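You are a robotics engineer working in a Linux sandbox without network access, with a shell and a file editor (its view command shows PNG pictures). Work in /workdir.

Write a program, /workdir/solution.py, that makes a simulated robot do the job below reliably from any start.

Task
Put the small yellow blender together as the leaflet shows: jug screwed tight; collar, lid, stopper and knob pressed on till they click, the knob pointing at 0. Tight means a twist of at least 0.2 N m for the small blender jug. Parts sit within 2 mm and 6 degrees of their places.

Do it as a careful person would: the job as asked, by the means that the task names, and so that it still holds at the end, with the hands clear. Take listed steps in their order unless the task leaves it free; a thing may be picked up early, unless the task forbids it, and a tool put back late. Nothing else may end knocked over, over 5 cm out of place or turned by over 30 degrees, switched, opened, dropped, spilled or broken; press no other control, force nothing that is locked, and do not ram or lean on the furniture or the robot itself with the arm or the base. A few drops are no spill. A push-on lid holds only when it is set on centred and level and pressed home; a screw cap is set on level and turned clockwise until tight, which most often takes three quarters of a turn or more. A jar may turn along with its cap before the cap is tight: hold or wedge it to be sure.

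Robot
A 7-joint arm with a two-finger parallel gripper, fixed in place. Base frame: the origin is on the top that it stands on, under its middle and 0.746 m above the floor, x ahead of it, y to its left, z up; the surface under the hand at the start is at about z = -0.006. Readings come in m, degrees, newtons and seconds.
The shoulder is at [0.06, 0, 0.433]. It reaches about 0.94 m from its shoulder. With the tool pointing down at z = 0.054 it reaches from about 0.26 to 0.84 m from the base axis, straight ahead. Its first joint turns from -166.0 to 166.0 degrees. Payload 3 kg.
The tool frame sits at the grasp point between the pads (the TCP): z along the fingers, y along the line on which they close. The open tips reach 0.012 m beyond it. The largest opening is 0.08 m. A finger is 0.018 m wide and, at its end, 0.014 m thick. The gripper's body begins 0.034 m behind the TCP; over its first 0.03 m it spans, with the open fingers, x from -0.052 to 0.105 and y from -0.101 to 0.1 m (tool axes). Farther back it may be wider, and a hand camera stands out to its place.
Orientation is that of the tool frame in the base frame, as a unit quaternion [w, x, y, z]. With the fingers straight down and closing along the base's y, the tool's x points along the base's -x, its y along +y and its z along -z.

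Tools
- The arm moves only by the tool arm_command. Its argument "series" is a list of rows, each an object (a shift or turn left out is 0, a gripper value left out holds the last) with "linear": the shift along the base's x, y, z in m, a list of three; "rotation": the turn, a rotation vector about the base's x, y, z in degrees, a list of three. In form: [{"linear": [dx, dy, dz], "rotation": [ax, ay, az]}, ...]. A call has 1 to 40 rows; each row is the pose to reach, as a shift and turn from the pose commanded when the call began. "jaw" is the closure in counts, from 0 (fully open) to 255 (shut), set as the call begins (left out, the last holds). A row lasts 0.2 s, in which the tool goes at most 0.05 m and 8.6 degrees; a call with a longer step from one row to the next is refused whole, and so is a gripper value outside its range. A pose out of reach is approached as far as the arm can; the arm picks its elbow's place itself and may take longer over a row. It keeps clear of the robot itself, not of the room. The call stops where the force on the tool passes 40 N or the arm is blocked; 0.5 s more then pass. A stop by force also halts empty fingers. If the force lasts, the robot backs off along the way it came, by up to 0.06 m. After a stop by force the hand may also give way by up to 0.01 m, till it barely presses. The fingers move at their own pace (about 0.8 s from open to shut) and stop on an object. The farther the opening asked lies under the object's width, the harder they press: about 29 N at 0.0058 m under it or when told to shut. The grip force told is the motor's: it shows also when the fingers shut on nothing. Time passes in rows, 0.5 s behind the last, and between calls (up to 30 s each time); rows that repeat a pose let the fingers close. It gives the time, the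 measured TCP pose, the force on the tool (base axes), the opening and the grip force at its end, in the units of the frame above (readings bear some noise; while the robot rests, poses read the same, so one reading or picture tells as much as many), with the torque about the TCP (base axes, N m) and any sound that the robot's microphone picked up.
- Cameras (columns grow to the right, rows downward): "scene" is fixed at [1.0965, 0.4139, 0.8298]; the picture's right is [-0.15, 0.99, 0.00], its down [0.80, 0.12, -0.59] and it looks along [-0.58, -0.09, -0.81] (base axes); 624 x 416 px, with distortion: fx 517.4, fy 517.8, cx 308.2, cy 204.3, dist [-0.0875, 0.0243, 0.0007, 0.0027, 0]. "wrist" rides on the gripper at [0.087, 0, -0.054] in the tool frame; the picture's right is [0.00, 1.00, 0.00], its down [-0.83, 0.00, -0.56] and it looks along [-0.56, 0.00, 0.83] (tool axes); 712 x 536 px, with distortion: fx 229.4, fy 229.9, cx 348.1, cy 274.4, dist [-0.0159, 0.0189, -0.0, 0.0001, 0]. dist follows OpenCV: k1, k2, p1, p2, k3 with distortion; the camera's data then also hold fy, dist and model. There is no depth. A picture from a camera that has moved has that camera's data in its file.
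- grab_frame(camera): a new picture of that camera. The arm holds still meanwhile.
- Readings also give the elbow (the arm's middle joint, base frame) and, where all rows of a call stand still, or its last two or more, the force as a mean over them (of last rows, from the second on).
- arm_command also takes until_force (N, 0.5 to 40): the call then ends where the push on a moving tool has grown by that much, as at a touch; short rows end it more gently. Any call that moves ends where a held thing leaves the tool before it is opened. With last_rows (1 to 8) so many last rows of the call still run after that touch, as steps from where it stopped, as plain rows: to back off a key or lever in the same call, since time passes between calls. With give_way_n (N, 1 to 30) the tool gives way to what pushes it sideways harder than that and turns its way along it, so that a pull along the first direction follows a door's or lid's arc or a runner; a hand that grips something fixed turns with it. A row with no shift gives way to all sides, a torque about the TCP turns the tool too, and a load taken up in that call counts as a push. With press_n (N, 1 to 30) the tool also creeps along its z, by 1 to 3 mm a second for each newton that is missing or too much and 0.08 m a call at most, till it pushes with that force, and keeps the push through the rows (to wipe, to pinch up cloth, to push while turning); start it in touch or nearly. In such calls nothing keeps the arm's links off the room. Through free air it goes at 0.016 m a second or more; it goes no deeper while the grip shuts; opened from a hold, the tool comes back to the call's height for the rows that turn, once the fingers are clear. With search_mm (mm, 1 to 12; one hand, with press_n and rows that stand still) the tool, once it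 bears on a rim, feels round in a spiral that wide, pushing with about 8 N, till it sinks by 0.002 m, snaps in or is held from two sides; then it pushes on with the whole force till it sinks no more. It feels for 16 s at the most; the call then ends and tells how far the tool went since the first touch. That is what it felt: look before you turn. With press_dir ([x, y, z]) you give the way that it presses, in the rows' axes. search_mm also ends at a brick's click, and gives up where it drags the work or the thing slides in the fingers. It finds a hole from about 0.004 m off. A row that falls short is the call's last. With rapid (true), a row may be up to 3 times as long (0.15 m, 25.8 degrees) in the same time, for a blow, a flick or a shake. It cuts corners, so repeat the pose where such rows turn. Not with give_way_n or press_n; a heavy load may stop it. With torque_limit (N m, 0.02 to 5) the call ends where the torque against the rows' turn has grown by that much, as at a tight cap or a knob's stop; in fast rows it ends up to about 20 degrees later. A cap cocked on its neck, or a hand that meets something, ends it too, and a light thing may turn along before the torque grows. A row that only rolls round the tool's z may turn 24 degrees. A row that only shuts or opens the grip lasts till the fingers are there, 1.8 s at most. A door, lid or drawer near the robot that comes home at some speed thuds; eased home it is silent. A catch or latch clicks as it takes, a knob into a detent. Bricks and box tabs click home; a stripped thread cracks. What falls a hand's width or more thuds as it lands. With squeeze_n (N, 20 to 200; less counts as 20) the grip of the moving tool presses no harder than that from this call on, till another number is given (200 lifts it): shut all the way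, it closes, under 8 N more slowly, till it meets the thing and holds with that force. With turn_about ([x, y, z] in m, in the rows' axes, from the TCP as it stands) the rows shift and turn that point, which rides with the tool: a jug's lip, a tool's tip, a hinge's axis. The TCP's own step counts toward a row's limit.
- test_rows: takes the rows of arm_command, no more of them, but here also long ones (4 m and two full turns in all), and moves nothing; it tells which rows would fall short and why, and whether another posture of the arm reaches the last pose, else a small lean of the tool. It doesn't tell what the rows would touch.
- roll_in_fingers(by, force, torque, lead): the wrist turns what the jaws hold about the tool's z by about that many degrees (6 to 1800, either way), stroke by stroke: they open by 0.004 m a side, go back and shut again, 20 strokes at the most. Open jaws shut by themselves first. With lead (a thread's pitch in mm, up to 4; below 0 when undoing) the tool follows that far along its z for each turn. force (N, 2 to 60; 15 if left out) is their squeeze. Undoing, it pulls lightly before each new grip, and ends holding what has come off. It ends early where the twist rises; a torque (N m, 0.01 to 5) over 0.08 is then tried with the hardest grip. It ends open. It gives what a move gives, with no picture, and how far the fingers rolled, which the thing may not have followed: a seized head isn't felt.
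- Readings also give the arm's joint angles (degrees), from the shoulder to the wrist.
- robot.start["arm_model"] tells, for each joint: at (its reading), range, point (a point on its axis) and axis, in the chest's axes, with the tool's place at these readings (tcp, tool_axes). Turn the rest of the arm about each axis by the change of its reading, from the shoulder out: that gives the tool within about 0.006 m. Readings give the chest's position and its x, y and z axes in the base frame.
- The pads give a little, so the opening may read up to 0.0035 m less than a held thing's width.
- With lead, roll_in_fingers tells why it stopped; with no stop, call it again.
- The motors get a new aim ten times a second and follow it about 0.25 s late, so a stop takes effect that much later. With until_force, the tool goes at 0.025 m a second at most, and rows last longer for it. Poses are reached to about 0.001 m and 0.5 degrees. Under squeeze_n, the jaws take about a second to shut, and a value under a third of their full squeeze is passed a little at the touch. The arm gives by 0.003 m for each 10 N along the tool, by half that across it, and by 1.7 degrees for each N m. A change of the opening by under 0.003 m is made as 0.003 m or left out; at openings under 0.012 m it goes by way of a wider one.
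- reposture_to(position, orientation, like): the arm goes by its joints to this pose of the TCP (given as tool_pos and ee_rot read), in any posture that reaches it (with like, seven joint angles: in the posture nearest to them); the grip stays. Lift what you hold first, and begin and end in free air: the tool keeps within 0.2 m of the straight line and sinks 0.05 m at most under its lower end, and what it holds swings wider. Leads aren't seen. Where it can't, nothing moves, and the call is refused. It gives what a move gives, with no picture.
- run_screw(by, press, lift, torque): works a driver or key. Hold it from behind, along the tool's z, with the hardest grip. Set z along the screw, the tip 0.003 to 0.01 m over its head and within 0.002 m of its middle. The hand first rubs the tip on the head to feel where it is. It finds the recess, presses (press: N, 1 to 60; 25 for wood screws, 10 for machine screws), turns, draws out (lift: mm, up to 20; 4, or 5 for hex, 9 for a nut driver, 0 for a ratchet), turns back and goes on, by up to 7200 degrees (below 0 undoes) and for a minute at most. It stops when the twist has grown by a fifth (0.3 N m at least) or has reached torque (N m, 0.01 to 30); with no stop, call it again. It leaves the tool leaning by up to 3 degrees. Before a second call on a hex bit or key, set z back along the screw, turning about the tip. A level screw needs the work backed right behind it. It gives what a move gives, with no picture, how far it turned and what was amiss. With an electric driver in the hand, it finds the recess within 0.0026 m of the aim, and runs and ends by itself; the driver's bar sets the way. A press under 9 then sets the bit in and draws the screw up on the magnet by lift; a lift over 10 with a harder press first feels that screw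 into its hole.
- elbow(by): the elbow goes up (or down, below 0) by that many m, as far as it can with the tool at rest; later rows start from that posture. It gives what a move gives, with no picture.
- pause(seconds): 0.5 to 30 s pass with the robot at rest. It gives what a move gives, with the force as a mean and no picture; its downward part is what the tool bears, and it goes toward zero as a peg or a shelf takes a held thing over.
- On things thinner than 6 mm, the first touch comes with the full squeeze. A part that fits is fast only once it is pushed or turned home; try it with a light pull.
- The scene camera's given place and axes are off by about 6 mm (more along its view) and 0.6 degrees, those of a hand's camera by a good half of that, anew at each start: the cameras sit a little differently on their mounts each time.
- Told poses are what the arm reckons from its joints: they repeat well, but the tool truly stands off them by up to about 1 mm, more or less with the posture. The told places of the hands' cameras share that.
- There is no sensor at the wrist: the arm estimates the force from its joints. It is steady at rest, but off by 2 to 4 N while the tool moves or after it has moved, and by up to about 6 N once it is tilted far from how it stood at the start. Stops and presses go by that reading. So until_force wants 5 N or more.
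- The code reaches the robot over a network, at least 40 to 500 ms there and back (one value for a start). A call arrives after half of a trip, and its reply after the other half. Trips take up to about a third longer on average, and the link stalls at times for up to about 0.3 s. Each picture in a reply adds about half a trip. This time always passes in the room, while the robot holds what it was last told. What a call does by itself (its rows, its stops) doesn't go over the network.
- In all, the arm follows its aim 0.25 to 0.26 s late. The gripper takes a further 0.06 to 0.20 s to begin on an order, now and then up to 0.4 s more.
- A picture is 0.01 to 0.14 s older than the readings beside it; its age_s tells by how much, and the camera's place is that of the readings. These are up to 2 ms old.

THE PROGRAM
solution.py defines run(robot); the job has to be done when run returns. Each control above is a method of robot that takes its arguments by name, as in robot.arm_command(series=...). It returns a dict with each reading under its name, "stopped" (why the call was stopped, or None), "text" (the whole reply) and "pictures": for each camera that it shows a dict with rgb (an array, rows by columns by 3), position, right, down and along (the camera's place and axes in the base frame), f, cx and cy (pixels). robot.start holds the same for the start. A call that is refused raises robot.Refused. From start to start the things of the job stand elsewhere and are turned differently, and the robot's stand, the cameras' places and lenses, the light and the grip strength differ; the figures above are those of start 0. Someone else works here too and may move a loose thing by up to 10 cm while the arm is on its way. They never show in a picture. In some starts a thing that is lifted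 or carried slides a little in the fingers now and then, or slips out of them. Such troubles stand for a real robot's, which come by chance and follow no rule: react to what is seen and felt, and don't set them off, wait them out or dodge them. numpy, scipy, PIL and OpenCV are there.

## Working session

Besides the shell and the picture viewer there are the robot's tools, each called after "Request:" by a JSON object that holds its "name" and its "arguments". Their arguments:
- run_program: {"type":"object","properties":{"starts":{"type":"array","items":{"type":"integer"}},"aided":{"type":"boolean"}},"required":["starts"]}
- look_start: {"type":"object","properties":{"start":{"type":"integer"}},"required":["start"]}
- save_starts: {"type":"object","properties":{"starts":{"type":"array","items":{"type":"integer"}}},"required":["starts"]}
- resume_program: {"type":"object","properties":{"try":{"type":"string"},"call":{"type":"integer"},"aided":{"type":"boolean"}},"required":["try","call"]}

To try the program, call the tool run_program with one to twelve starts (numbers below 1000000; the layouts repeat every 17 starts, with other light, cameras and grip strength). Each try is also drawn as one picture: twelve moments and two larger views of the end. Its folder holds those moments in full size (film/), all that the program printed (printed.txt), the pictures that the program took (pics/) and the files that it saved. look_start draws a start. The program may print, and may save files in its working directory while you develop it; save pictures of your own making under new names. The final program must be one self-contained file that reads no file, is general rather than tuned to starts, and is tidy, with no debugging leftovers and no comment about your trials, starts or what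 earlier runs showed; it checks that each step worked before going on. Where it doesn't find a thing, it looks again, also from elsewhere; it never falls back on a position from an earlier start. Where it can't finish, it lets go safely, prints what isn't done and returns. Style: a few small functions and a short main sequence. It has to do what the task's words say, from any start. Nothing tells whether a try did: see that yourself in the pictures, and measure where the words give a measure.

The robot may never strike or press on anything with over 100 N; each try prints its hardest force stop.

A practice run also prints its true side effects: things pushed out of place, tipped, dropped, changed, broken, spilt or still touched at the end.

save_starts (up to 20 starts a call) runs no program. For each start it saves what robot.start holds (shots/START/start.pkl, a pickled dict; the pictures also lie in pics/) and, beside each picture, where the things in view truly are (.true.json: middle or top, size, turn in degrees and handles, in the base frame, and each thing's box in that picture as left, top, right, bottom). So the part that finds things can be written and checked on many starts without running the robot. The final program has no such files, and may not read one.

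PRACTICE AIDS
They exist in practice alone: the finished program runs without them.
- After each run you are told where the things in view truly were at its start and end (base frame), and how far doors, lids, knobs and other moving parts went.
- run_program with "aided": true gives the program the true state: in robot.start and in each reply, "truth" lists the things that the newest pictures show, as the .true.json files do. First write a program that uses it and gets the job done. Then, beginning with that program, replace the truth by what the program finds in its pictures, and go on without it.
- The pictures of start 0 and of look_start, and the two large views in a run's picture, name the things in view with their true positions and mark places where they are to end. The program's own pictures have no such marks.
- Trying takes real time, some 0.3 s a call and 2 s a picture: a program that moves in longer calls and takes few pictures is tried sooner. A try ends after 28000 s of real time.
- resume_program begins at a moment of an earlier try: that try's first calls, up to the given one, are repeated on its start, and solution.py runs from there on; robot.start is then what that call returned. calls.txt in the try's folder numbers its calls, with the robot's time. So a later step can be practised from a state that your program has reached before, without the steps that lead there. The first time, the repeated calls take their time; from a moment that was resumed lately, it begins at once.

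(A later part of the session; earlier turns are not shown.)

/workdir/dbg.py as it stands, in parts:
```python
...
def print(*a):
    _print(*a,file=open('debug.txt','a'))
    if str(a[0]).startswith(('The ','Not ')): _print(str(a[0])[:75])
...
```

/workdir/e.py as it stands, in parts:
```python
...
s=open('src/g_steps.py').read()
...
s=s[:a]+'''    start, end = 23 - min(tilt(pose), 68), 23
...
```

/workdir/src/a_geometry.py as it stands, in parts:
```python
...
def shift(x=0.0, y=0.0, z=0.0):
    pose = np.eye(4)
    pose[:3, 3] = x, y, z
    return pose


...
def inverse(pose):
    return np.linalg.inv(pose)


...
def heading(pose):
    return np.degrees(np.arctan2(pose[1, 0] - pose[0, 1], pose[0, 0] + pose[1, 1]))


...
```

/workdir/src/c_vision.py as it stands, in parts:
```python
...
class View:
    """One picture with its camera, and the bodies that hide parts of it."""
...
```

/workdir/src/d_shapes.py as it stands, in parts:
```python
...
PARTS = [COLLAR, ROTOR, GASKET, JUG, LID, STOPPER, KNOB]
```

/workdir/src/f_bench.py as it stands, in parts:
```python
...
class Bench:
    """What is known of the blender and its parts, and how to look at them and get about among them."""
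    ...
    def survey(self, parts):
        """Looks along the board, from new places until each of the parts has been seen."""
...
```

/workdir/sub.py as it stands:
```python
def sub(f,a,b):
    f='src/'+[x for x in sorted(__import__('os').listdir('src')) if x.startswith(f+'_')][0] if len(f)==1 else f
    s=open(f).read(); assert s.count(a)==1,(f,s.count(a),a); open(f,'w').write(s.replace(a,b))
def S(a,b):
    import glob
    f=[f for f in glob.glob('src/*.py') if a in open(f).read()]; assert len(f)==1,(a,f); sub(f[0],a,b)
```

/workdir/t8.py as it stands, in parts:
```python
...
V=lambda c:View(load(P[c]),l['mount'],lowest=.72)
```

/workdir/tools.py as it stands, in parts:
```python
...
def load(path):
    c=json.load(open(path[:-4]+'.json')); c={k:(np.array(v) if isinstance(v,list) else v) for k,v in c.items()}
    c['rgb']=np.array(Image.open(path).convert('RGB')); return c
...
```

View /workdir/m.png

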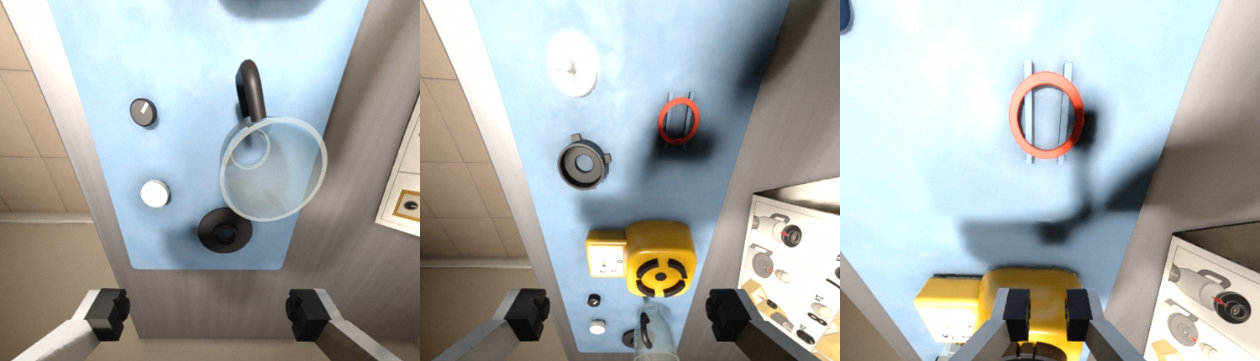

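```bash
cd /workdir && wc -l src/*.py && cat src/f_bench.py
```

```text
   89 src/a_geometry.py
  163 src/b_arm.py
  223 src/c_vision.py
   88 src/d_shapes.py
  133 src/e_find.py
  200 src/f_bench.py
  550 src/g_steps.py
 1446 total
# ---------------------------------------------------------------- the workplace

CAMERA = shift(0.087, 0, -0.054)
PALM = np.vstack([block(np.linspace(-34, 34, 4), np.linspace(-103, 103, 15), (-34, -100)),
                  block(np.linspace(-52, 108, 11), (-25, 0, 25), (-34, -100)),
                  lathe((55, -105), (55, -160), around=range(0, 360, 30))])
WRIST = np.vstack([block([x], np.linspace(-60, 130, 7), [z])
                   for x, z in ((47, -166), (88, -149), (129, -166), (190, -215))])
SEEN, CLEAR = 0.43, 0.6  # shares of a part's outline that a picture has to bear out


def hand_points(opening):
    return np.vstack([PALM, *fingers(opening)])


def with_wrist(tool, points):
    """Points of the hand in the base frame, and those of the wrist, which stands out toward the elbow."""
    elbow = (turn(z=bearing(tool))[:3, :3] @ [-0.65, 0, 0.76]) @ tool[:3, :3]
    return np.vstack([apply(tool, points), apply(tool @ turn(z=direction(elbow)), WRIST)])


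class Obstacles:
    """Bodies as their plans with their top heights."""

    def __init__(self, bodies):
        self.plans = [(Hull(body[:, :2]), body[:, 2].max()) for body in bodies]

    def clearance(self, points):
        return min(np.maximum(plan.distance(points[:, :2]), points[:, 2] - top).min() for plan, top in self.plans)

    def lift_needed(self, points, margin):
        return max((top + margin - points[plan.distance(points[:, :2]) < margin, 2]).max(initial=0)
                   for plan, top in self.plans)


class Bench:
    """What is known of the blender and its parts, and how to look at them and get about among them."""

    def __init__(self, robot):
        self.robot = robot
        self.arm = Arm(robot)
        self.mount = np.eye(4)
        self.board = None
        self.base = None
        self.loose = {}
        self.fitted = {}
        self.barred = []
        self.cleared = []
        self.wound = 0.0

    def under(self, pose):
        """The place under the pose, on the board or on the table beside it."""
        x, y, _ = apply(inverse(self.board), pose[:3, 3])
        return shift(*pose[:2, 3], self.board[2, 3] - (0 if abs(x) < 0.42 and -0.2 < y < 0.1 else 0.01))

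    def bulk_on_board(self, but):
        things = [(self.board, LEAFLET_ZONE), (self.base, BASE_BULK)]
        things += [(pose, part.bulk) for part, pose in self.loose.items() if part is not but]
        return [apply(pose, body) for pose, bulk in things for body in bulk]

    def bulk_on_base(self):
        return [apply(seat, body) for part, seat in self.fitted.items() for body in part.bulk]

    def obstacles(self, but=None):
        return Obstacles(self.bulk_on_board(but) + [apply(self.base, body) for body in self.bulk_on_base()])

    def look(self):
        picture = self.robot.grab_frame(camera="wrist")["pictures"]["wrist"]
        return View(picture, self.mount, [apply(self.arm.pose, body) for body in fingers(self.arm.opening)], 0.72)

    def fly(self, goal, part=None, grip=None):
        """Takes the hand, with the part that it may hold, to the goal over whatever is in the way."""
        points = hand_points(self.arm.opening)
        if part:
            points = np.vstack([points, *[apply(inverse(grip), body) for body in part.bulk]])
        start, obstacles = self.arm.aim, self.obstacles(but=part)
        low = min(start[2, 3], goal[2, 3])
        way = [at_height(pose, low) for pose in [start, *between(start, goal, 0.02)]]
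        lifts = np.array([obstacles.lift_needed(with_wrist(pose, points), 0.018) for pose in way])
        lifts[[0, -1]] = np.maximum(lifts[[0, -1]], [start[2, 3] - low, goal[2, 3] - low])
        stations = np.arange(len(way))
        ramps = lifts - 0.025 * np.maximum(abs(stations[:, None] - stations) - 1, 0)
        way = [raised(pose, lift) for pose, lift in zip(way, ramps.max(1))]
        self.arm.move(*way, goal, step=0.02 if part else 0.035)

    def look_down_on(self, pose, size, yaw, distance=0.15):
        """A picture from nearly above the place, with the hand's yaw as near to the given one as its reach allows."""
        obstacles, points = self.obstacles(), hand_points(0.08)
        options = [(off, lean) for off in range(-180, 180, 15) for lean in (0, -10, -20, 15)]
        for off, lean in sorted(options, key=lambda option: abs(option[0]) + 4 * abs(option[1])):
            back = 0.7 * size + max(lean, 0) * distance / 50
            eye = shift(*pose[:3, 3]) @ turn(z=yaw + off) @ shift(-back, 0, distance)
            tool = eye @ hand(0, lean) @ inverse(CAMERA)
            tool = raised(tool, obstacles.lift_needed(with_wrist(tool, points), 0.02))
            if in_reach(tool):
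                break
        else:
            tool = drawn_in(shift(*pose[:3, 3]) @ shift(z=0.2) @ hand(bearing(pose)))
            tool = raised(tool, obstacles.lift_needed(with_wrist(tool, points), 0.02))
        self.fly(tool)
        return self.look()

    def find_base(self):
        """Spots the motor base with the scene camera, or from high up if the arm hides it, then measures it."""
        arm = self.arm
        arm.move(at_height(arm.aim, max(arm.aim[2, 3], 0.34)))
        lookouts = [turn(z=yaw) @ shift(0.5, 0, 0.38) @ hand(0) for yaw in (0, 45, -45)]
        for lookout in [None, *lookouts]:
            if lookout is not None:
                arm.move(lookout)
            scene = View(self.robot.grab_frame(camera="scene")["pictures"]["scene"])
            score, base = best(spot_base(view, 0.0) for view in ([scene] if lookout is None else [scene, self.look()]))
            if score > 0.4 and self.measure_base(base):
                return
        raise GiveUp("the motor base is not to be seen")

    def measure_base(self, rough):
        overview = rough @ shift(0.05, -0.05, 0.25) @ hand(0)
        self.arm.move(at_height(overview, self.arm.aim[2, 3]), overview)
        views = [self.look()]
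        score, self.base = best(spot_base(views[0], floor) for floor in np.arange(-0.018, 0.031, 0.008))
        if score < 0.4:
            return False
        self.board = self.base
        for yaw, lean, height, ahead in ((180, 0, 0.19, 0.09), (180, -25, 0.15, 0), (90, 20, 0.15, 0.03),
                                         (-80, 0, 0.15, 0.03), (0, 0, 0.16, 0.07)):
            self.fly(self.base @ turn(z=yaw) @ shift(ahead, 0, height) @ hand(0, lean))
            views.append(self.look())
        mount, base = calibrate(views, self.base)
        if np.median([view.support(BASE, base) for view in views]) < 0.6:
            return False
        self.mount, self.base, self.board = mount, base, base
        return True

    def spot(self, view, part, places, thorough=True):
        """The part's score and pose: upright, unless a thorough search finds it clearly better lying tipped."""
        others = Obstacles(self.bulk_on_board(but=part))

        def free(pose):
            return others.clearance(pose[None, :3, 3]) > 0.008
        places = [self.under(place) for place in places]
        score, pose = spot(view, part, [raised(place, lift) for place in places for lift in {0, part.rest}], free)
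        if thorough and part.tips:
            tipped = spot_tipped(view, part, places if score < CLEAR else [self.under(pose)], free)
            if lies_tipped(view, part, (score, pose), tipped):
                return tipped
        return score, pose

    def survey(self, parts):
        """Looks along the board, from new places until each of the parts has been seen."""
        places = [self.board @ shift(x, y) for x in np.arange(-0.42, 0.43, 0.04) for y in np.arange(-0.3, 0.11, 0.04)]
        scores = dict.fromkeys(parts, SEEN)
        for part in parts:
            self.loose.pop(part, None)
        for stations in ([(0.13, -0.05, 0), (-0.23, -0.05, 0)], [(-0.03, -0.05, 0), (0, -0.12, 90), (0, 0.06, -90)],
                         [(0.33, -0.05, 180), (0.1, -0.05, 180), (-0.15, -0.05, 180)]):
            for x, y, yaw in stations:
                view = self.look_down_on(self.board @ shift(x, y), 0, heading(self.board) + yaw, 0.28)
                for part in parts:
                    score, pose = self.spot(view, part, places, thorough=len(parts) == 1 and scores[part] < CLEAR)
                    if score > scores[part]:
                        scores[part], self.loose[part] = score, pose
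            if all(part in self.loose for part in parts):
                return

    def locate(self, part, yaw):
        """Looks down on the part, following it if it has been moved, and returns that view or None."""
        for _ in range(6):
            if part not in self.loose:
                self.survey([part])
            if part not in self.loose:
                break
            last = self.loose[part]
            view = self.look_down_on(raised(last, part.height), part.radius, yaw)
            score, pose = self.spot(view, part, slid(last, 0.12, 0.04))
            if score < SEEN:
                del self.loose[part]
                yaw += 100
                continue
            self.loose[part] = pose
            if apart(pose, last) < 0.012:
                return view
        return None

    def lost(self, part, pose):
        self.fitted.pop(part, None)
        self.loose[part] = self.under(pose)

    def centre_on(self, pose):
        self.base = shift(*(pose - self.base)[:2, 3]) @ self.base

    def track_base(self, view):
        """Follows the motor base, which may slide or turn a little as it is worked on."""
        shape = [Figure(figure.bodies, [*figure.behind, *self.bulk_on_base()]) for figure in BASE]
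        _, base = best(view.match(shape, slid(self.base @ turn(z=yaw), 0.012, MM)) for yaw in range(-24, 25, 2))
        base = refine([view], shape, base, LEVEL)
        if view.support(shape, base) > 0.4:
            self.base = base
```

```bash
cd /workdir && cat t7.py t8.py && cat src/e_find.py
```

```text
from data import *
d='runs/101_start206'; l=pickle.load(open(d+'/log.pkl','rb'))[0]
F=sorted(glob.glob(d+'/pics/*.png'))[2:]
C=[int(x.split()[0]) for x in open(d+'/calls.txt') if 'grab' in x]
P=dict(zip(C,F))
exec(open('t7.py').read())
class B(Bench):
    def __init__(s): s.base=s.board=l['base']; s.fitted={}; s.loose={}; s.barred=[]
b=B(); rel=lambda p:((inverse(l['base'])@p)[:3,3]*1e3).astype(int)
places=[b.board@shift(x,y) for x in np.arange(-.42,.43,.04) for y in np.arange(-.3,.11,.04)]
V=lambda c:View(load(P[c]),l['mount'],lowest=.72)
# ---------------------------------------------------------------- finding things

LEVEL = np.array([3 * MM, 3 * MM, 0, 0, 0, 3])
STANDING = np.array([3 * MM, 3 * MM, 0.1 * MM, 0, 0, 3])
HELD = np.array([0.03 * MM, MM, 0.08 * MM, 0, 0, 0.5])
SLID = np.array([MM, MM, MM, 1, 2, 1])
UPRIGHT = np.array([3 * MM, 3 * MM, 3 * MM, 0, 0, 3])
LYING = np.array([3 * MM, 3 * MM, 0.3 * MM, 1, 1, 3])


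def patches(mask, least):
    count, labels, stats, _ = cv2.connectedComponentsWithStats(mask.astype(np.uint8))
    return [labels == i for i in range(1, count) if stats[i, cv2.CC_STAT_AREA] >= least]


def centre_of(mask):
    return np.argwhere(mask).mean(0)[::-1]


def spot_base(view, floor):
    """The motor base is the yellow patch with the most blue board round it."""
    yellow = patches(view.colours["yellow"], 200)
    if not yellow:
        return 0.0, None
    patch = max(yellow, key=lambda p: (cv2.dilate(p.astype(np.uint8), np.ones((13, 13))) * view.colours["blue"]).sum())
    middle = at_height(shift(*view.on_level(centre_of(patch), floor + 0.045)), floor)
    step = 1.2 * view.pitch(middle)
    return best(view.match(BASE, slid(middle @ turn(z=yaw) @ shift(y=0.012), 0.03, step)) for yaw in range(0, 360, 3))


def calibrate(views, base):
    """Fits the hand camera's mount and the motor base's pose to views from several sides."""
    seen = [refine([view], BASE, view.match(BASE, slid(base, 0.02, 0.7 * MM))[1], UPRIGHT) for view in views]
    spread = np.array([0.01, 0.01, 0.01, 0, 0, 3, *[0.004] * 3, *[0.4] * 3])
    for reach, scale in ((2.0, 3.0), (2.0, 0.7), (1.25, 0.4)):
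        finders = [edge_gaps(view, BASE, pose, reach) for view, pose in zip(views, seen)]
        mount = inverse(views[0].told) @ views[0].frame

        def gaps(x):
            for view in views:
                view.frame = view.told @ mount @ twist(x[6:])
            return np.concatenate([finder(base @ twist(x[:6])) for finder in finders])
        x = solve(gaps, spread, scale)
        gaps(x)
        base = base @ twist(x[:6])
        seen = [base] * len(views)
    return mount @ twist(x[6:]), base


def along_pointer(view, knob):
    """The knob's pose, turned so that its y axis runs along the bright bar on its top."""
    bars = np.array([apply(knob @ turn(z=yaw), block([0], range(4, 12), [17.8])) for yaw in range(360)])
    brightness = sample(view.tones, view.project(bars))[..., 0].mean(1)
    return knob @ turn(z=gaussian_filter1d(brightness, 6, mode="wrap").argmax())


def by_cue(view, part, pose, yaws, play=0.0, colour=None):
    """The pose, turned by that one of the yaws at which the part's lugs or its handle show best."""
    return max((pose @ turn(z=yaw) for yaw in yaws),
               key=lambda turned: view.match(part.cue, slid(turned, play, MM / 2), colour)[0])


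def pin_down(view, part, pose):
    if part is KNOB:
        pose = along_pointer(view, refine([view], [DRUM], pose, LEVEL))
    if part is COLLAR:
        pose = by_cue(view, part, pose, range(0, part.period, 3), MM, "plain")
    pose = refine([view], part.shape, pose, LEVEL)
    if part is JUG:
        pose = by_cue(view, part, pose, range(0, part.period, 3), MM, "plain")
    return view.support(part.shape[:1], pose, part.colour), pose


def spot(view, part, places, free=lambda pose: True):
    """How well the part shows round any of the places, and its pose there."""
    tops = [(place, raised(place, part.height)) for place in places]
    rough = [view.match(part.shape[:1], slid(place, 0.02, 1.2 * view.pitch(top)), part.colour) for place, top in tops
             if view.shows(view.project(top[:3, 3])) and np.hypot(*(top - view.frame)[:2, 3]) < 0.26]
    likely = [pose for _, pose in sorted(rough, key=lambda entry: -entry[0]) if free(pose)]
    return best(pin_down(view, part, pose) for pose in likely[:3])


def spot_tipped(view, part, places, free=lambda pose: True):
    """The same for a part that lies on its side or its top."""
    outlined = replace(part, shape=part.shape[-1:]) if part is JUG else part
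    for step in (10 if part is JUG else 30, 5):
        poses = [part.laid(place, tip, yaw) for tip in part.tips for yaw in range(0, 360, step if tip < 180 else 360)
                 for place in places]
        score, pose = spot(view, outlined, poses, free)
        if not score:
            return score, pose
        places = [at_height(pose @ shift(z=part.height / 2), places[0][2, 3])]
    for _ in range(2 if tilt(pose) < 170 else 0):
        pose = refine([view], part.shape, pose, LYING)
    return view.support(outlined.shape[:1], pose, part.colour), pose


def lies_tipped(view, part, upright, tipped):
    """Decides between two fits, each a score and a pose. Knob and stopper have much the same outline either way up."""
    if tipped[0] < 0.5:
        return False
    if part is KNOB and upright[0] > SEEN:
        return view.support([POINTER], upright[1]) < 0.5
    if part is STOPPER and tilt(tipped[1]) > 170:
        return view.support([PLUG_FOOT], tipped[1]) > 0.55
    return tipped[0] > upright[0] + 0.15


def squashed(shape, grip, share):
    squash = grip @ np.diag([1, share, 1, 1]) @ inverse(grip)
    return [Figure([apply(squash, body) for body in figure.bodies]) for figure in shape]


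def pose_in_hand(view, part, tool, grip, opening):
    """The held part's pose: near to where it was gripped, unless another pose fits clearly better."""
    shape = squashed(part.shape, grip, opening / part.width) if part is LID else part.shape
    ticks = np.arange(-0.008, 0.008, 0.0006)
    slides = np.array([shift(x, y, z + 0.005) for x in ticks for y in (-MM, 0, MM) for z in ticks])
    rough = [view.match(shape, tool @ slides @ turn(roll, pitch) @ inverse(grip))
             for pitch in range(-16, 17, 2) for roll in ((-2, 0, 2) if part.wall else (0,))]

    def fitted(pose, spread):
        if part is COLLAR:
            pose = by_cue(view, part, pose, range(-15, 16))
        pose = refine([view], shape, pose, spread, tool)
        return view.support(shape, pose), pose
    near = fitted(tool @ inverse(grip), HELD * [1, 1, 1, 0, 0, not part.wall])
    far = best(fitted(pose, SLID) for _, pose in sorted(rough, key=lambda entry: entry[0])[-3:])
    if part is JUG:
        return by_cue(view, part, far[1], range(-25, 26))
    return far[1] if far[0] > 1.35 * near[0] else near[1]
```

```bash
cd /workdir && cat src/d_shapes.py && sed -n 1,135p src/c_vision.py
```

```text
# ---------------------------------------------------------------- the blender

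@dataclass(eq=False)
class Part:
    name: str
    shape: list
    seat: np.ndarray        # its pose on the motor base
    entry: float            # how far over the seat it begins to mate
    hold: float             # height of the fingertips on it
    width: float            # its thickness between the pads
    colour: str = "plain"
    cue: list = ()          # the figures that show its yaw
    period: float = 15.0    # turns by this angle fit the seat equally well
    wall: float = 0.0       # radius at which it is pinched; 0 grips it across
    rest: float = 0.0       # height of the stand that it is laid out on
    slack: float = 0.02     # how much wider than it the jaws open
    proud: float = 0.002    # how far over its seat it may still be when the hand feels it land
    winding: float = 0.0    # by how much it is turned clockwise after that
    push: float = None      # opening of the fingertips that press it home
    tips: tuple = ()        # tilts at which it may come to lie after a fall
    waist: float = 0.0      # height at which it is gripped then
    yaws: tuple = range(0, 360, 15)
    leans: tuple = (0, -8, 8, -15, 15, -22, 22, -30, 30, -40, 40)

    @cached_property
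    def bulk(self):
        return [np.vstack([body for figure in shape for body in figure.bodies])
                for shape in (self.shape, self.cue) if shape]

    def laid(self, place, tip, yaw):
        """Its pose with its middle over the place and its top tipped toward yaw."""
        pose = turn(z=yaw) @ turn(y=tip) @ turn(z=45) @ shift(z=-self.height / 2)
        return shift(*place[:3, 3]) @ raised(pose, -apply(pose, self.bulk[0])[:, 2].min())

    @property
    def height(self):
        return self.bulk[0][:, 2].max()

    @property
    def radius(self):
        return max(np.linalg.norm(body[:, :2], axis=1).max() for body in self.bulk)

    @property
    def approach(self):
        return self.height - self.hold + 0.03


HOUSING = np.vstack([block((-58, 58), (-58, 58), [0]), block((-48, 48), (-51, 51), [72])])
SOCKET = [piece for side in (0, 90, 180, 270)
          for piece in hoop([(38, 72), (38, 83), (31.8, 83), (30.4, 81.6), (30.4, 72)], side + 12.6, side + 77.4, 6)]
DIAL = block((-33.1, 33.1), (-111.9, -54), [41])
BASE = [Figure([*SOCKET, lathe((8.9, 72), (8.9, 73.7))]), Figure([DIAL], [HOUSING])]
BASE_BULK = [HOUSING, lathe((38, 83)), block((-41, 41), (-118, -50), [41])]
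LEAFLET_ZONE = [block((-320, 320), (115 + 25 * i, 450), [top]) for i, top in enumerate((55, 110, 165, 270))]

LUGGED = Figure([lathe((28, 0), (29.25, 1.3), (29.25, 29.8)),
                 block((-36.3, 36.3), (-5, 5), (2, 10)), block((-5, 5), (-36.3, 36.3), (2, 10))])
SPINDLE = Figure([lathe((24.6, 8.2), (24.6, 10.1)), lathe((5.7, 9), (5.7, 35), (4.7, 36))],
                 [lathe((16.5, 14), (16.5, 22))])
RING = Figure(hoop([(24.2, 0.8), (24.8, 1.4), (24.8, 3.4), (24.2, 4), (19, 0.8), (19, 4)], 0, 360, 24))
BOWL = lathe((44.1, 115), (41.2, 52), (24.8, 17))
GLASS = [Figure([lathe((44.1, 115))]), Figure([lathe((40.3, 115))]), Figure([BOWL, lathe((24.8, 17), (24.8, 0))])]
HANDLE = Figure(tube(5.8, (-48, 0, 104), (-64, 0, 104), (-73, 0, 101), (-76, 0, 92), (-74, 0, 66), (-64, 0, 56)),
                [BOWL])
CAP = [Figure([lathe((45.5, 8.1), (45.5, 12.3)), lathe((21.7, 13), (21.7, 26))]), Figure([lathe((15.9, 25.6))])]
PLUG = Figure([lathe((18.6, 9), (18.6, 21), (16, 23.1)), lathe((13.1, 0), (14.2, 1.8), (14.2, 9))])
PLUG_FOOT = Figure([lathe((13.3, 0))])
DRUM = Figure([lathe((13.4, 0), (13.4, 16.2), (12.7, 16.9))])
POINTER = Figure([block((-1.5, 1.5), (1, 12.2), [17.8])])

COLLAR = Part("collar", [LUGGED, Figure([lathe((25.9, 29.8))])], shift(z=0.072), entry=0.011, hold=0.013, width=0.0585,
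              cue=[LUGGED], period=90, push=0.04, tips=(90, 180), waist=0.018, yaws=np.arange(7.5, 360, 15))
ROTOR = Part("rotor", [SPINDLE], shift(z=0.074), entry=0.028, hold=0.024, width=0.011, rest=0.001,
             proud=0.0005, tips=(127,), waist=0.009, leans=(0, -8, 8))
GASKET = Part("gasket", [RING], shift(z=0.084), entry=0.027, hold=0.0, width=0.0063, colour="red", wall=0.0217,
              rest=0.007, slack=0.01, proud=0.0265, tips=(35, 45, 55, 70), waist=0.002, leans=(0,))
JUG = Part("jug", GLASS, shift(z=0.088), entry=0.023, hold=0.091, width=0.004, colour=None, cue=[HANDLE], period=360,
           wall=0.04, proud=0.006, winding=542, tips=(50, 57, 65, 71, 87), yaws=range(15, 360, 30),
           leans=(0, -8, 8, -15, 15))
LID = Part("lid", CAP, shift(z=0.195), entry=0.008, hold=0.0145, width=0.0438, proud=0.0015, push=0.022,
           leans=(0, -8, 8, -15, 15))
STOPPER = Part("stopper", [PLUG], shift(z=0.213), entry=0.008, hold=0.0095, width=0.036, push=0.0,
               tips=(63, 90, 180), waist=0.015)
KNOB = Part("knob", [DRUM, POINTER], shift(0, -0.089, 0.041), entry=0.011, hold=0.004, width=0.0273,
            period=360, tips=(90, 180), waist=0.008)
PARTS = [COLLAR, ROTOR, GASKET, JUG, LID, STOPPER, KNOB]


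# ---------------------------------------------------------------- outlines in pictures

@dataclass
class Figure:
    """Convex bodies that make one silhouette, and those that may hide it. A shape is a list of figures."""
    bodies: list
    behind: list = ()


def lathe(*profile, around=np.arange(0, 360, 7.5)):
    """Corner points of a convex round body, from pairs of radius and height in mm."""
    x, y = np.cos(np.radians(around)), np.sin(np.radians(around))
    return MM * np.vstack([np.c_[r * x, r * y, 0 * x + h] for r, h in profile])


def hoop(profile, start, end, pieces):
    ends = np.linspace(start, end, pieces + 1)
    return [lathe(*profile, around=np.linspace(a, b, 3)) for a, b in zip(ends, ends[1:])]


def tube(radius, *stations):
    profile = [(radius * np.cos(a), radius * np.sin(a)) for a in np.linspace(-1.4, 1.4, 7)]
    ball = lathe(*profile, around=range(0, 360, 30))
    return [np.vstack([ball + MM * a, ball + MM * b]) for a, b in zip(np.array(stations), np.array(stations[1:]))]


def block(xs, ys, zs):
    return MM * np.array([(x, y, z) for x in xs for y in ys for z in zs], float)


def fingers(opening):
    gap = opening / MM / 2
    pad = block((-10, 10), (gap - 1, gap + 15), (-9, 12.5))
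    shank = np.vstack([block((-10, 10), (gap + 4, gap + 16), [-7]), block((-12, 12), (gap, gap + 28), [-36])])
    return [body * [1, side, 1] for body in (pad, shank) for side in (-1, 1)]


def twist(six):
    return shift(*six[:3]) @ turn(*six[3:])


def sample(image, pixels):
    grid = np.clip(pixels, -9, 9999).astype(np.float32)
    return cv2.remap(image, grid[..., 0], grid[..., 1], cv2.INTER_LINEAR)


class Hull:
    """The convex hull of points in a plane, such as the image of a convex body."""

    def __init__(self, pixels):
        self.order = cv2.convexHull(pixels.astype(np.float32), returnPoints=False).ravel()
        corners = pixels[self.order]
        sides = np.roll(corners, -1, 0) - corners
        self.lengths = np.linalg.norm(sides, axis=1) + 1e-9
        self.normals = sides[:, ::-1] * [1, -1] / self.lengths[:, None]
        self.levels = (corners * self.normals).sum(1)

    def distance(self, points):
        """Roughly how far points lie outside; below 0 within."""
        return (points @ self.normals.T - self.levels).max(-1) + (0 if len(self.order) > 2 else np.inf)

    def walk(self, body, spacing, least):
        """Evenly spread points of the body along its image's border, with the normals there."""
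        way = np.r_[0, np.cumsum(self.lengths)]
        count = int(np.clip(way[-1] / spacing, least, 150))
        at = np.interp((np.arange(count) + 0.5) / count * way[-1], way, np.arange(len(way)))
        side, share = at.astype(int), at[:, None] % 1
        return body[self.order[side]] * (1 - share) + body[np.roll(self.order, -1)[side]] * share, self.normals[side]


class View:
    """One picture with its camera, and the bodies that hide parts of it."""

    def __init__(self, picture, mount=np.eye(4), hiding=(), lowest=np.inf):
        self.lens = picture
        self.told = shift(*picture["position"])
        self.told[:3, :3] = np.transpose([picture["right"], picture["down"], picture["along"]])
        self.frame = self.told @ mount
        self.hiding = [Hull(self.project(body)) for body in hiding]
        self.rgb = cv2.GaussianBlur(picture["rgb"].astype(np.float32), (0, 0), 0.7)
        self.limit = [self.rgb.shape[1] - 5, min(self.rgb.shape[0] - 5, picture["cy"] + lowest * picture["f"])]
        self.tones = self.rgb @ np.float32([[0.33, 0.33, 0.33], [-1, 0, 1], [-0.4, 0.8, -0.4]]).T

    @cached_property
    def grain(self):
        """Per pixel the doubled angle of its edge as a vector, of length 1 for a clear edge."""
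        gx, gy = (cv2.Sobel(self.tones, -1, *order, scale=0.125) for order in ((1, 0), (0, 1)))
        xx, yy, xy = (gx * gx).sum(2), (gy * gy).sum(2), (gx * gy).sum(2)
        power = xx + yy
        level = power + cv2.GaussianBlur(power, (0, 0), 3) + (1.0 + 0.015 * self.tones[..., 0]) ** 2
        return cv2.GaussianBlur(1.5 * np.dstack([xx - yy, 2 * xy]) / level[..., None], (0, 0), 0.8)

    @cached_property
    def colours(self):
        """Masks by colour. The light may be bluish, so only what is about as blue as the board near it is blue."""
        red, green, blue = np.log(self.rgb + 8).transpose(2, 0, 1)
        bluest = cv2.dilate(cv2.GaussianBlur(blue - red, (0, 0), 1.5), np.ones((17, 17)))
        masks = dict(blue=blue - red > np.maximum(bluest - 0.13, 0.15), red=red - green > 0.6,
                     yellow=(green - blue > 0.6) & (red - green < 0.6))
        masks["plain"] = ~np.any(list(masks.values()), 0)
        return {name: mask.astype(np.float32) for name, mask in masks.items()}

    def project(self, points):
        local = (points - self.frame[:3, 3]) @ self.frame[:3, :3]
        depth = np.maximum(local[..., 2], 0.005)
        x, y = np.clip(local[..., 0] / depth, -2, 2), np.clip(local[..., 1] / depth, -2, 2)
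        k1, k2, p1, p2, k3 = self.lens.get("dist", np.zeros(5))
        rr = x * x + y * y
        gain = 1 + rr * (k1 + rr * (k2 + rr * k3))
        u = x * gain + 2 * p1 * x * y + p2 * (rr + 2 * x * x)
        v = y * gain + 2 * p2 * x * y + p1 * (rr + 2 * y * y)
        return np.stack([self.lens["f"] * u + self.lens["cx"],
                         self.lens.get("fy", self.lens["f"]) * v + self.lens["cy"]], -1)

    def on_level(self, pixel, z):
        """The point at height z that shows at this pixel."""
        ray = self.frame[:3, :3] @ [pixel[0] - self.lens["cx"], pixel[1] - self.lens["cy"], self.lens["f"]]
        rough = self.frame[:2, 3] + ray[:2] * (z - self.frame[2, 3]) / ray[2]
        return np.r_[least_squares(lambda xy: self.project(np.r_[xy, z]) - pixel, rough).x, z]

    def pitch(self, pose):
        """The length that a pixel spans at this place."""
        return apart(pose, self.frame) / self.lens["f"]

    def shows(self, pixels):
        shown = (pixels > 5).all(-1) & (pixels < self.limit).all(-1)
        for hull in self.hiding:
            shown &= hull.distance(pixels) > 3
        return shown

    def outline(self, shape, pose, spacing=3.0):
        """Points on the visible outline, in the part's frame, with their normals in the picture."""
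        found = []
        for figure in shape:
            hulls = [Hull(self.project(apply(pose, body))) for body in [*figure.bodies, *figure.behind]]
```

```bash
cd /workdir && sed -n 135,200p src/c_vision.py && cat data.py | head -40 && ls runs/*/log.pkl | wc -l && ls runs/*/log.pkl | tail -50 | tr '\n' ' ' && nproc
```

```text
            hulls = [Hull(self.project(apply(pose, body))) for body in [*figure.bodies, *figure.behind]]
            least = max(8, 20 // len(figure.bodies))
            walks = [hull.walk(body, spacing, least) for hull, body in zip(hulls, figure.bodies)]
            owners = np.repeat(np.arange(len(walks)), [len(points) for points, _ in walks])
            points, normals = map(np.vstack, zip(*walks))
            pixels = self.project(apply(pose, points))
            shown = self.shows(pixels)
            for i, hull in enumerate(hulls):
                shown &= (owners == i) | (hull.distance(pixels) > 0.3)
            found.append((points[shown], normals[shown]))
        return tuple(map(np.vstack, zip(*found)))

    def edges(self, pixels, normals, reach):
        """For each point, how far along its normal the best edge lies and how clear it is (0 to 1)."""
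        steps = np.arange(-reach - 2.5, reach + 2.6, 0.25)
        lines = pixels[:, None] + steps[:, None] * normals[:, None]
        across = normals[:, None, ::-1] * [1, -1]
        tones = sum(sample(self.tones, lines + k * across) for k in (-1, 0, 1)) / 3
        slope = 4 * np.linalg.norm(gaussian_filter1d(tones, 2, axis=1, order=1), axis=2)
        before, here, after = slope[:, 9:-11], slope[:, 10:-10], slope[:, 11:-9]
        sharp = here - 0.5 * (slope[:, :-20] + slope[:, 20:])
        peaks = np.maximum(sharp, 0) * (here > before) * (here >= after)
        best = np.arange(len(pixels)), (peaks * np.exp(-(steps[10:-10] / reach) ** 2)).argmax(1)
        fine = 0.125 * (before - after)[best] / np.minimum((before - 2 * here + after)[best], -1e-6)
        clear = peaks[best] ** 2 / (peaks[best] ** 2 + (1.0 + 0.012 * tones[..., 0].mean(1)) ** 2)
        return steps[10:-10][best[1]] + np.clip(fine, -0.2, 0.2), clear

    def support(self, shape, pose, colour=None):
        """The share of the shape's outline that the picture bears out."""
        points, normals = self.outline(shape, pose)
        if len(points) < 10:
            return 0.0
        pixels = self.project(apply(pose, points))
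        within = sample(self.colours[colour], (pixels - 2.5 * normals)[None])[0] if colour else 1
        return (self.edges(pixels, normals, 1.25)[1] * within).mean()

    def match(self, shape, poses, colour=None):
        """The best of poses that lie near to each other, with its score; colour is that within the outline."""
        points, normals = self.outline(shape, poses[len(poses) // 2], 4.0)
        if len(points) < 10:
            return 0.0, poses[0]
        pixels = self.project(points @ poses[:, :3, :3].transpose(0, 2, 1) + poses[:, None, :3, 3])
        doubled = np.c_[normals[:, 0] ** 2 - normals[:, 1] ** 2, 2 * normals.prod(1)]
        scores = (sample(self.grain, pixels) * doubled).sum((1, 2)) / (len(points) + 5)
        if colour:
            scores *= 0.4 + 0.6 * sample(self.colours[colour], pixels - 2 * normals).mean(1)
        return scores.max(), poses[scores.argmax()].copy()


def edge_gaps(view, shape, pose, reach):
    """Finds the outline's edges and gives a function that tells how far another pose misses them."""
    points, normals = view.outline(shape, pose)
    if not len(points):
        return lambda other: np.zeros(0)
    pixels = view.project(apply(pose, points))
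    offsets, clear = view.edges(pixels, normals, reach)
    return lambda other: clear * (((view.project(apply(other, points)) - pixels) * normals).sum(1) - offsets)


def solve(gaps, spread, scale):
    """The most likely parameters, each expected to lie within its spread."""
    def residuals(x):
        r = gaps(x * spread) / scale
        return np.r_[np.sign(r) * np.sqrt(np.log1p(r * r)), x]
    return least_squares(residuals, np.zeros(len(spread)), method="lm", xtol=1e-3, ftol=1e-4).x * spread

import glob,pickle,numpy as np,sys,time
from tools import load,montage,above,look_at
for f in sorted(glob.glob('src/[a-z]_*.py')): exec(compile(open(f).read(),f,'exec'))
np.set_printoptions(precision=2,suppress=True,linewidth=220)
MID=dict(base=(0,-.029,.0415),collar=(0,0,.015),rotor=(0,0,.018),gasket=(0,0,.0018),jug=(-.0195,0,.0575),lid=(0,0,.013),stopper=(0,0,.0115),knob=(0,0,.0085))
def true_pose(t,n): return shift(*t['centre'])@turn(z=t['yaw'])@shift(*(-np.array(MID[n])))
def run_log(d):
    L=pickle.load(open(d+'/log.pkl','rb')); F=sorted(glob.glob(d+'/pics/*_wrist.png'))[1:]
    for l,f in zip(L,F): l['file']=f
    return L
def draw(v,shape,pose,size=110,zoom=3,gamma=.6):
    p,n=v.outline(shape,pose); u=v.project(apply(pose,p)); m=v.project(apply(pose,np.vstack([*shape.bodies,*shape.marks]))); m=(m.min(0)+m.max(0))/2
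    M=np.array([[zoom,0,zoom*(size/2-m[0])],[0,zoom,zoom*(size/2-m[1])]]); im=cv2.warpAffine((255*(v.lens['rgb']/255.)**gamma).astype(np.uint8),M,(int(size*zoom),)*2,flags=cv2.INTER_CUBIC)
    if len(u):
        c=v.edges(u,n,1.25)[1]
        for q,w in zip(u@M[:,:2].T+M[:,2],c): cv2.circle(im,(int(q[0]*4),int(q[1]*4)),4,(0,255,0) if w>.5 else (255,0,255),-1,cv2.LINE_AA,2)
    return im
def draw(v,shape,pose,size=110,zoom=3,gamma=.6):
    p,n=v.outline(shape,pose); u=v.project(apply(pose,p)); m=v.project(apply(pose,np.vstack([b for f in shape for b in f.bodies]))); m=np.clip(m,0,[712,536])
    if size is None: size=1.25*np.ptp(m,axis=0).max(); zoom=zoom/size
    m=(m.min(0)+m.max(0))/2
    M=np.array([[zoom,0,zoom*(size/2-m[0])],[0,zoom,zoom*(size/2-m[1])]]); im=cv2.warpAffine((255*(v.lens['rgb']/255.)**gamma).astype(np.uint8),M,(int(round(size*zoom)),)*2,flags=cv2.INTER_CUBIC)
    if len(u):
        c=v.edges(u,n,1.25)[1]
        for q,w in zip(u@M[:,:2].T+M[:,2],c): cv2.circle(im,(int(q[0]*4),int(q[1]*4)),4,(0,255,0) if w>.5 else (255,0,255),-1,cv2.LINE_AA,2)
    return im
RUNS=['runs/015_start%d'%i for i in(1,2,4,5,6,7,9,12)]+['runs/014_start11']
def view_of(l,mount=np.eye(4),extra=()): return View(load(l['file']),mount,[apply(l['tool'],b) for b in fingers(l['opening'])]+list(extra),.72)
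def six(d): return np.r_[d[:3,3]*1e3,turn_between(np.eye(4),d)]
PN={p.name:p for p in PARTS}
def lview(l): return view_of(l,l['mount'])
def lbench(l):
    b=Bench.__new__(Bench); b.barred=[]; b.base=l['base']; b.board=l['board']; b.mount=l['mount']; b.loose={PN[k]:v for k,v in l['loose'].items()}; b.fitted={PN[k]:v for k,v in l['fitted'].items()}; return b
133
runs/064_start122/log.pkl runs/064_start123/log.pkl runs/065_start123/log.pkl runs/066_start123/log.pkl runs/067_start123/log.pkl runs/068_start123/log.pkl runs/069_start123/log.pkl runs/070_start123/log.pkl runs/071_start123/log.pkl runs/072_start123/log.pkl runs/073_start123/log.pkl runs/074_start124/log.pkl runs/074_start125/log.pkl runs/074_start126/log.pkl runs/074_start127/log.pkl runs/074_start128/log.pkl runs/074_start129/log.pkl runs/074_start130/log.pkl runs/074_start131/log.pkl runs/074_start132/log.pkl runs/074_start133/log.pkl runs/074_start134/log.pkl runs/074_start135/log.pkl runs/081_start1021/log.pkl runs/081_start1026/log.pkl runs/081_start1029/log.pkl runs/081_start1030/log.pkl runs/081_start1044/log.pkl runs/081_start1055/log.pkl runs/081_start1059/log.pkl runs/081_start1073/log.pkl runs/081_start144/log.pkl runs/081_start145/log.pkl runs/082_start148/log.pkl runs/082_start155/log.pkl runs/083_start155/log.pkl runs/084_start148/log.pkl runs/085_start125/log.pkl runs/089_start179/log.pkl runs/089_start180/log.pkl runs/090_start179/log.pkl runs/091_start180/log.pkl runs/092_start180/log.pkl runs/095_start185/log.pkl runs/096_start185/log.pkl runs/097_start185/log.pkl runs/098_start185/log.pkl runs/099_start185/log.pkl runs/100_start155/log.pkl runs/101_start206/log.pkl 2
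```

```bash
cd /workdir && cat > t9.py <<'EOF'
exec(open('t8.py').read())
import collections
for c in (18,20,169):
    v=V(c); r,g,bl=np.log(v.rgb+8).transpose(2,0,1)
    rg=r-g; gb=g-bl
    m=(rg>0.2)&(rg>gb)
    n,lab,st,ce=cv2.connectedComponentsWithStats(m.astype(np.uint8))
    for i in np.argsort(-st[1:,4])[:3]+1:
        k=lab==i; print(c,st[i,4],ce[i].round(),'rg',np.percentile(rg[k],[10,50,90]),'gb',np.percentile(gb[k],[10,50,90]),np.median(v.rgb[k],0))
L=pickle.load(open('runs/074_start124/log.pkl','rb')); print(len(L),L[8].keys()); print([ (i,len(x['loose'])) for i,x in enumerate(L[:12])])
print(open('fakelog.py').read())
EOF
python t9.py; grep -n '"red"\|"yellow"\|"plain"\|colours' src/*.py | cut -c1-170
```

```text
18 42 [690. 184.] rg [0.22 0.27 0.34] gb [0.12 0.13 0.16] [128.58  95.86  82.25]
18 36 [703. 164.] rg [0.23 0.33 0.47] gb [0.12 0.15 0.18] [146.96 105.2   89.52]
18 21 [  1. 248.] rg [0.27 0.31 0.32] gb [0.25 0.27 0.29] [42.29 28.54 19.97]
20 1265 [408. 145.] rg [0.34 0.74 1.16] gb [-0.04  0.12  0.31] [147.65  67.37  53.44]
20 628 [ 38. 295.] rg [0.27 0.29 0.31] gb [0.24 0.27 0.29] [40.26 27.88 19.25]
20 181 [683. 407.] rg [0.23 0.36 0.74] gb [0.08 0.09 0.12] [168.08  95.08  84.57]
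169 3123 [351. 137.] rg [0.22 0.37 1.19] gb [-0.01  0.12  0.25] [244.14 153.47 133.38]
169 139 [553. 359.] rg [0.24 0.43 0.9 ] gb [0.07 0.09 0.1 ] [124.99  68.4   62.22]
169 84 [  5. 310.] rg [0.23 0.28 0.3 ] gb [0.21 0.24 0.27] [38.54 27.3  19.73]
52 dict_keys(['tag', 'part', 'truth', 'tool', 'opening', 'mount', 'base', 'board', 'loose', 'fitted', 'grip'])
[(0, 0), (1, 0), (2, 0), (3, 0), (4, 0), (5, 0), (6, 0), (7, 4), (8, 5), (9, 6), (10, 6), (11, 6)]
"""python3 fakelog.py RUN x y z yaw NFITTED : writes a one-entry log.pkl for a final-build run"""
from data import *
d=sys.argv[1]; x,y,z,yaw,n=map(float,sys.argv[2:])
NOM=dict(rotor=(-250,-110),gasket=(-200,10),collar=(-150,-110),jug=(190,5),knob=(150,-125),stopper=(250,-125),lid=(320,-20))
F=sorted(glob.glob(d+'/pics/*_wrist.png'))[1:]
mount,base=calibrate([View(load(f),lowest=.72) for f in F[:6]],shift(x,y,z)@turn(z=yaw)@shift(0,.029,-.0415))
pickle.dump([dict(mount=mount,base=base,board=base,fitted={p.name:p.seat for p in PARTS[:int(n)]},loose={p.name:base@shift(*MM*np.array(NOM[p.name]))@turn(z=20*(p is JUG)) for p in PARTS[int(n):]})],open(d+'/log.pkl','wb'))

src/c_vision.py:94:    def colours(self):
src/c_vision.py:100:        masks["plain"] = ~np.any(list(masks.values()), 0)
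src/c_vision.py:168:        within = sample(self.colours[colour], (pixels - 2.5 * normals)[None])[0] if colour else 1
src/c_vision.py:180:            scores *= 0.4 + 0.6 * sample(self.colours[colour], pixels - 2 * normals).mean(1)
src/d_shapes.py:11:    colour: str = "plain"
src/d_shapes.py:75:GASKET = Part("gasket", [RING], shift(z=0.084), entry=0.027, hold=0.0, width=0.0063, colour="red", wall=0.0217,
src/e_find.py:22:    yellow = patches(view.colours["yellow"], 200)
src/e_find.py:25:    patch = max(yellow, key=lambda p: (cv2.dilate(p.astype(np.uint8), np.ones((13, 13))) * view.colours["blue"]).sum())
src/e_find.py:67:        pose = by_cue(view, part, pose, range(0, part.period, 3), MM, "plain")
src/e_find.py:70:        pose = by_cue(view, part, pose, range(0, part.period, 3), MM, "plain")
```

```bash
cd /workdir && cat > ed.py <<'EOF'
from sub import S
S("""red=red - green > 0.6,
                     yellow=(green - blue > 0.6) & (red - green < 0.6))""","""
                     red=red - green > np.clip(0.2 + green - blue, 0.25, 0.6),
                     yellow=(green - blue > 0.6) & (red - green < 0.6))""")
S("np.maximum(bluest - 0.13, 0.15), \n","np.maximum(bluest - 0.13, 0.15),\n")
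S('''"""Looks along the board, from new places until each of the parts has been seen."""''','''"""Looks along the board, from new places until each part has been seen. Large parts claim theirs first."""''')
S("""            for x, y, yaw in stations:
                view = self.look_down_on(self.board @ shift(x, y), 0, heading(self.board) + yaw, 0.28)
                for part in parts:
""","""            views = [self.look_down_on(self.board @ shift(x, y), 0, heading(self.board) + yaw, 0.28)
                     for x, y, yaw in stations]
            for part in sorted(parts, key=lambda part: -part.radius):
                for view in views:
""")
EOF
python ed.py && cat > t10.py <<'EOF'
from data import *
class B(Bench):
    def __init__(s,l,views): s.base=s.board=l['base']; s.fitted={}; s.loose={}; s.barred=[]; s.views=list(views); s.sc={}
    def look_down_on(s,*a):
        if not s.views: raise StopIteration
        return s.views.pop(0)
    def spot(s,v,p,*a,**k):
        r=Bench.spot(s,v,p,*a,**k); s.sc[p]=max(s.sc.get(p,0),r[0]); return r
for d in sys.argv[1:]:
    L=pickle.load(open(d+'/log.pkl','rb')); F=sorted(glob.glob(d+'/pics/*_wrist.png'))[1:]
    k=0 if len(L)==1 else [i for i,x in enumerate(L) if len(x['loose'])][0]
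    l=L[k]; k=k or 7
    b=B(l,[View(load(f),l['mount'],lowest=.72) for f in F[k-1:k+1]])
    try: b.survey(PARTS)
    except (StopIteration,RuntimeError): pass
    print(d[-9:],' '.join('%s %.2f %s'%(p.name[0],b.sc[p],'%d,%d'%tuple((inverse(l['base'])@b.loose[p])[:2,3]*100) if p in b.loose else '-') for p in PARTS),flush=True)
EOF
(python t10.py runs/101_start206 runs/074_start12? > o1.txt 2>&1 & python t10.py runs/081_start10?? > o2.txt 2>&1; wait); cat o1.txt o2.txt
```

```text
_start206 c 0.72 -15,-10 r 0.44 25,-12 g 0.99 -20,1 j 0.85 18,0 l 0.95 31,-2 s 0.29 - k 0.87 14,-12
_start124 c 0.80 -15,-10 r 0.98 -25,-10 g 0.99 -19,1 j 0.87 19,0 l 0.90 31,-2 s 0.77 24,-12 k 0.91 14,-12
_start125 c 0.78 -15,-10 r 0.96 -25,-10 g 1.00 -20,1 j 0.44 9,7 l 0.99 31,-2 s 0.77 24,-12 k 0.49 14,-13
_start126 c 0.80 -15,-11 r 0.99 -25,-11 g 0.99 -19,1 j 0.86 18,0 l 0.94 31,-2 s 0.76 24,-12 k 0.83 14,-12
_start127 c 0.75 -15,-11 r 0.99 -24,-11 g 0.99 -19,0 j 0.91 18,0 l 0.91 31,-2 s 0.81 24,-12 k 0.84 14,-12
_start128 c 0.73 -15,-11 r 0.97 -25,-11 g 1.00 -20,1 j 0.91 18,0 l 0.93 31,-2 s 0.80 24,-12 k 0.89 14,-12
_start129 c 0.81 -15,-10 r 0.99 -25,-10 g 1.00 -20,1 j 0.92 18,0 l 0.87 32,-2 s 0.85 24,-12 k 0.95 14,-12
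start1021 c 0.77 -15,-10 r 0.99 -25,-10 g 0.99 -20,1 j 0.93 18,0 l 0.78 31,-2 s 0.82 24,-12 k 0.88 14,-12
start1026 c 0.80 -15,-10 r 0.98 -25,-10 g 1.00 -19,1 j 0.83 19,0 l 0.86 31,-2 s 0.82 24,-12 k 0.84 14,-12
start1029 c 0.78 -15,-10 r 0.98 -25,-10 g 1.00 -20,1 j 0.91 18,0 l 0.94 31,-2 s 0.80 24,-12 k 0.88 14,-12
start1030 c 0.76 -15,-10 r 0.96 -25,-10 g 0.99 -20,1 j 0.90 18,0 l 0.85 31,-2 s 0.84 24,-12 k 0.88 14,-12
start1044 c 0.73 -15,-10 r 0.71 -25,-10 g 0.99 -20,1 j 0.71 15,-4 l 0.97 31,-2 s 0.79 24,-12 k 0.87 14,-12
start1055 c 0.72 -15,-11 r 0.97 -25,-11 g 1.00 -20,0 j 0.89 18,0 l 0.91 31,-2 s 0.76 24,-12 k 0.88 14,-12
start1059 c 0.78 -15,-11 r 0.98 -25,-11 g 0.99 -19,0 j 0.95 19,0 l 0.78 31,-1 s 0.99 24,-12 k 0.96 15,-12
start1073 c 0.84 -15,-11 r 0.99 -25,-11 g 0.99 -20,0 j 0.88 19,0 l 0.93 31,-1 s 0.81 24,-12 k 0.97 14,-12
```

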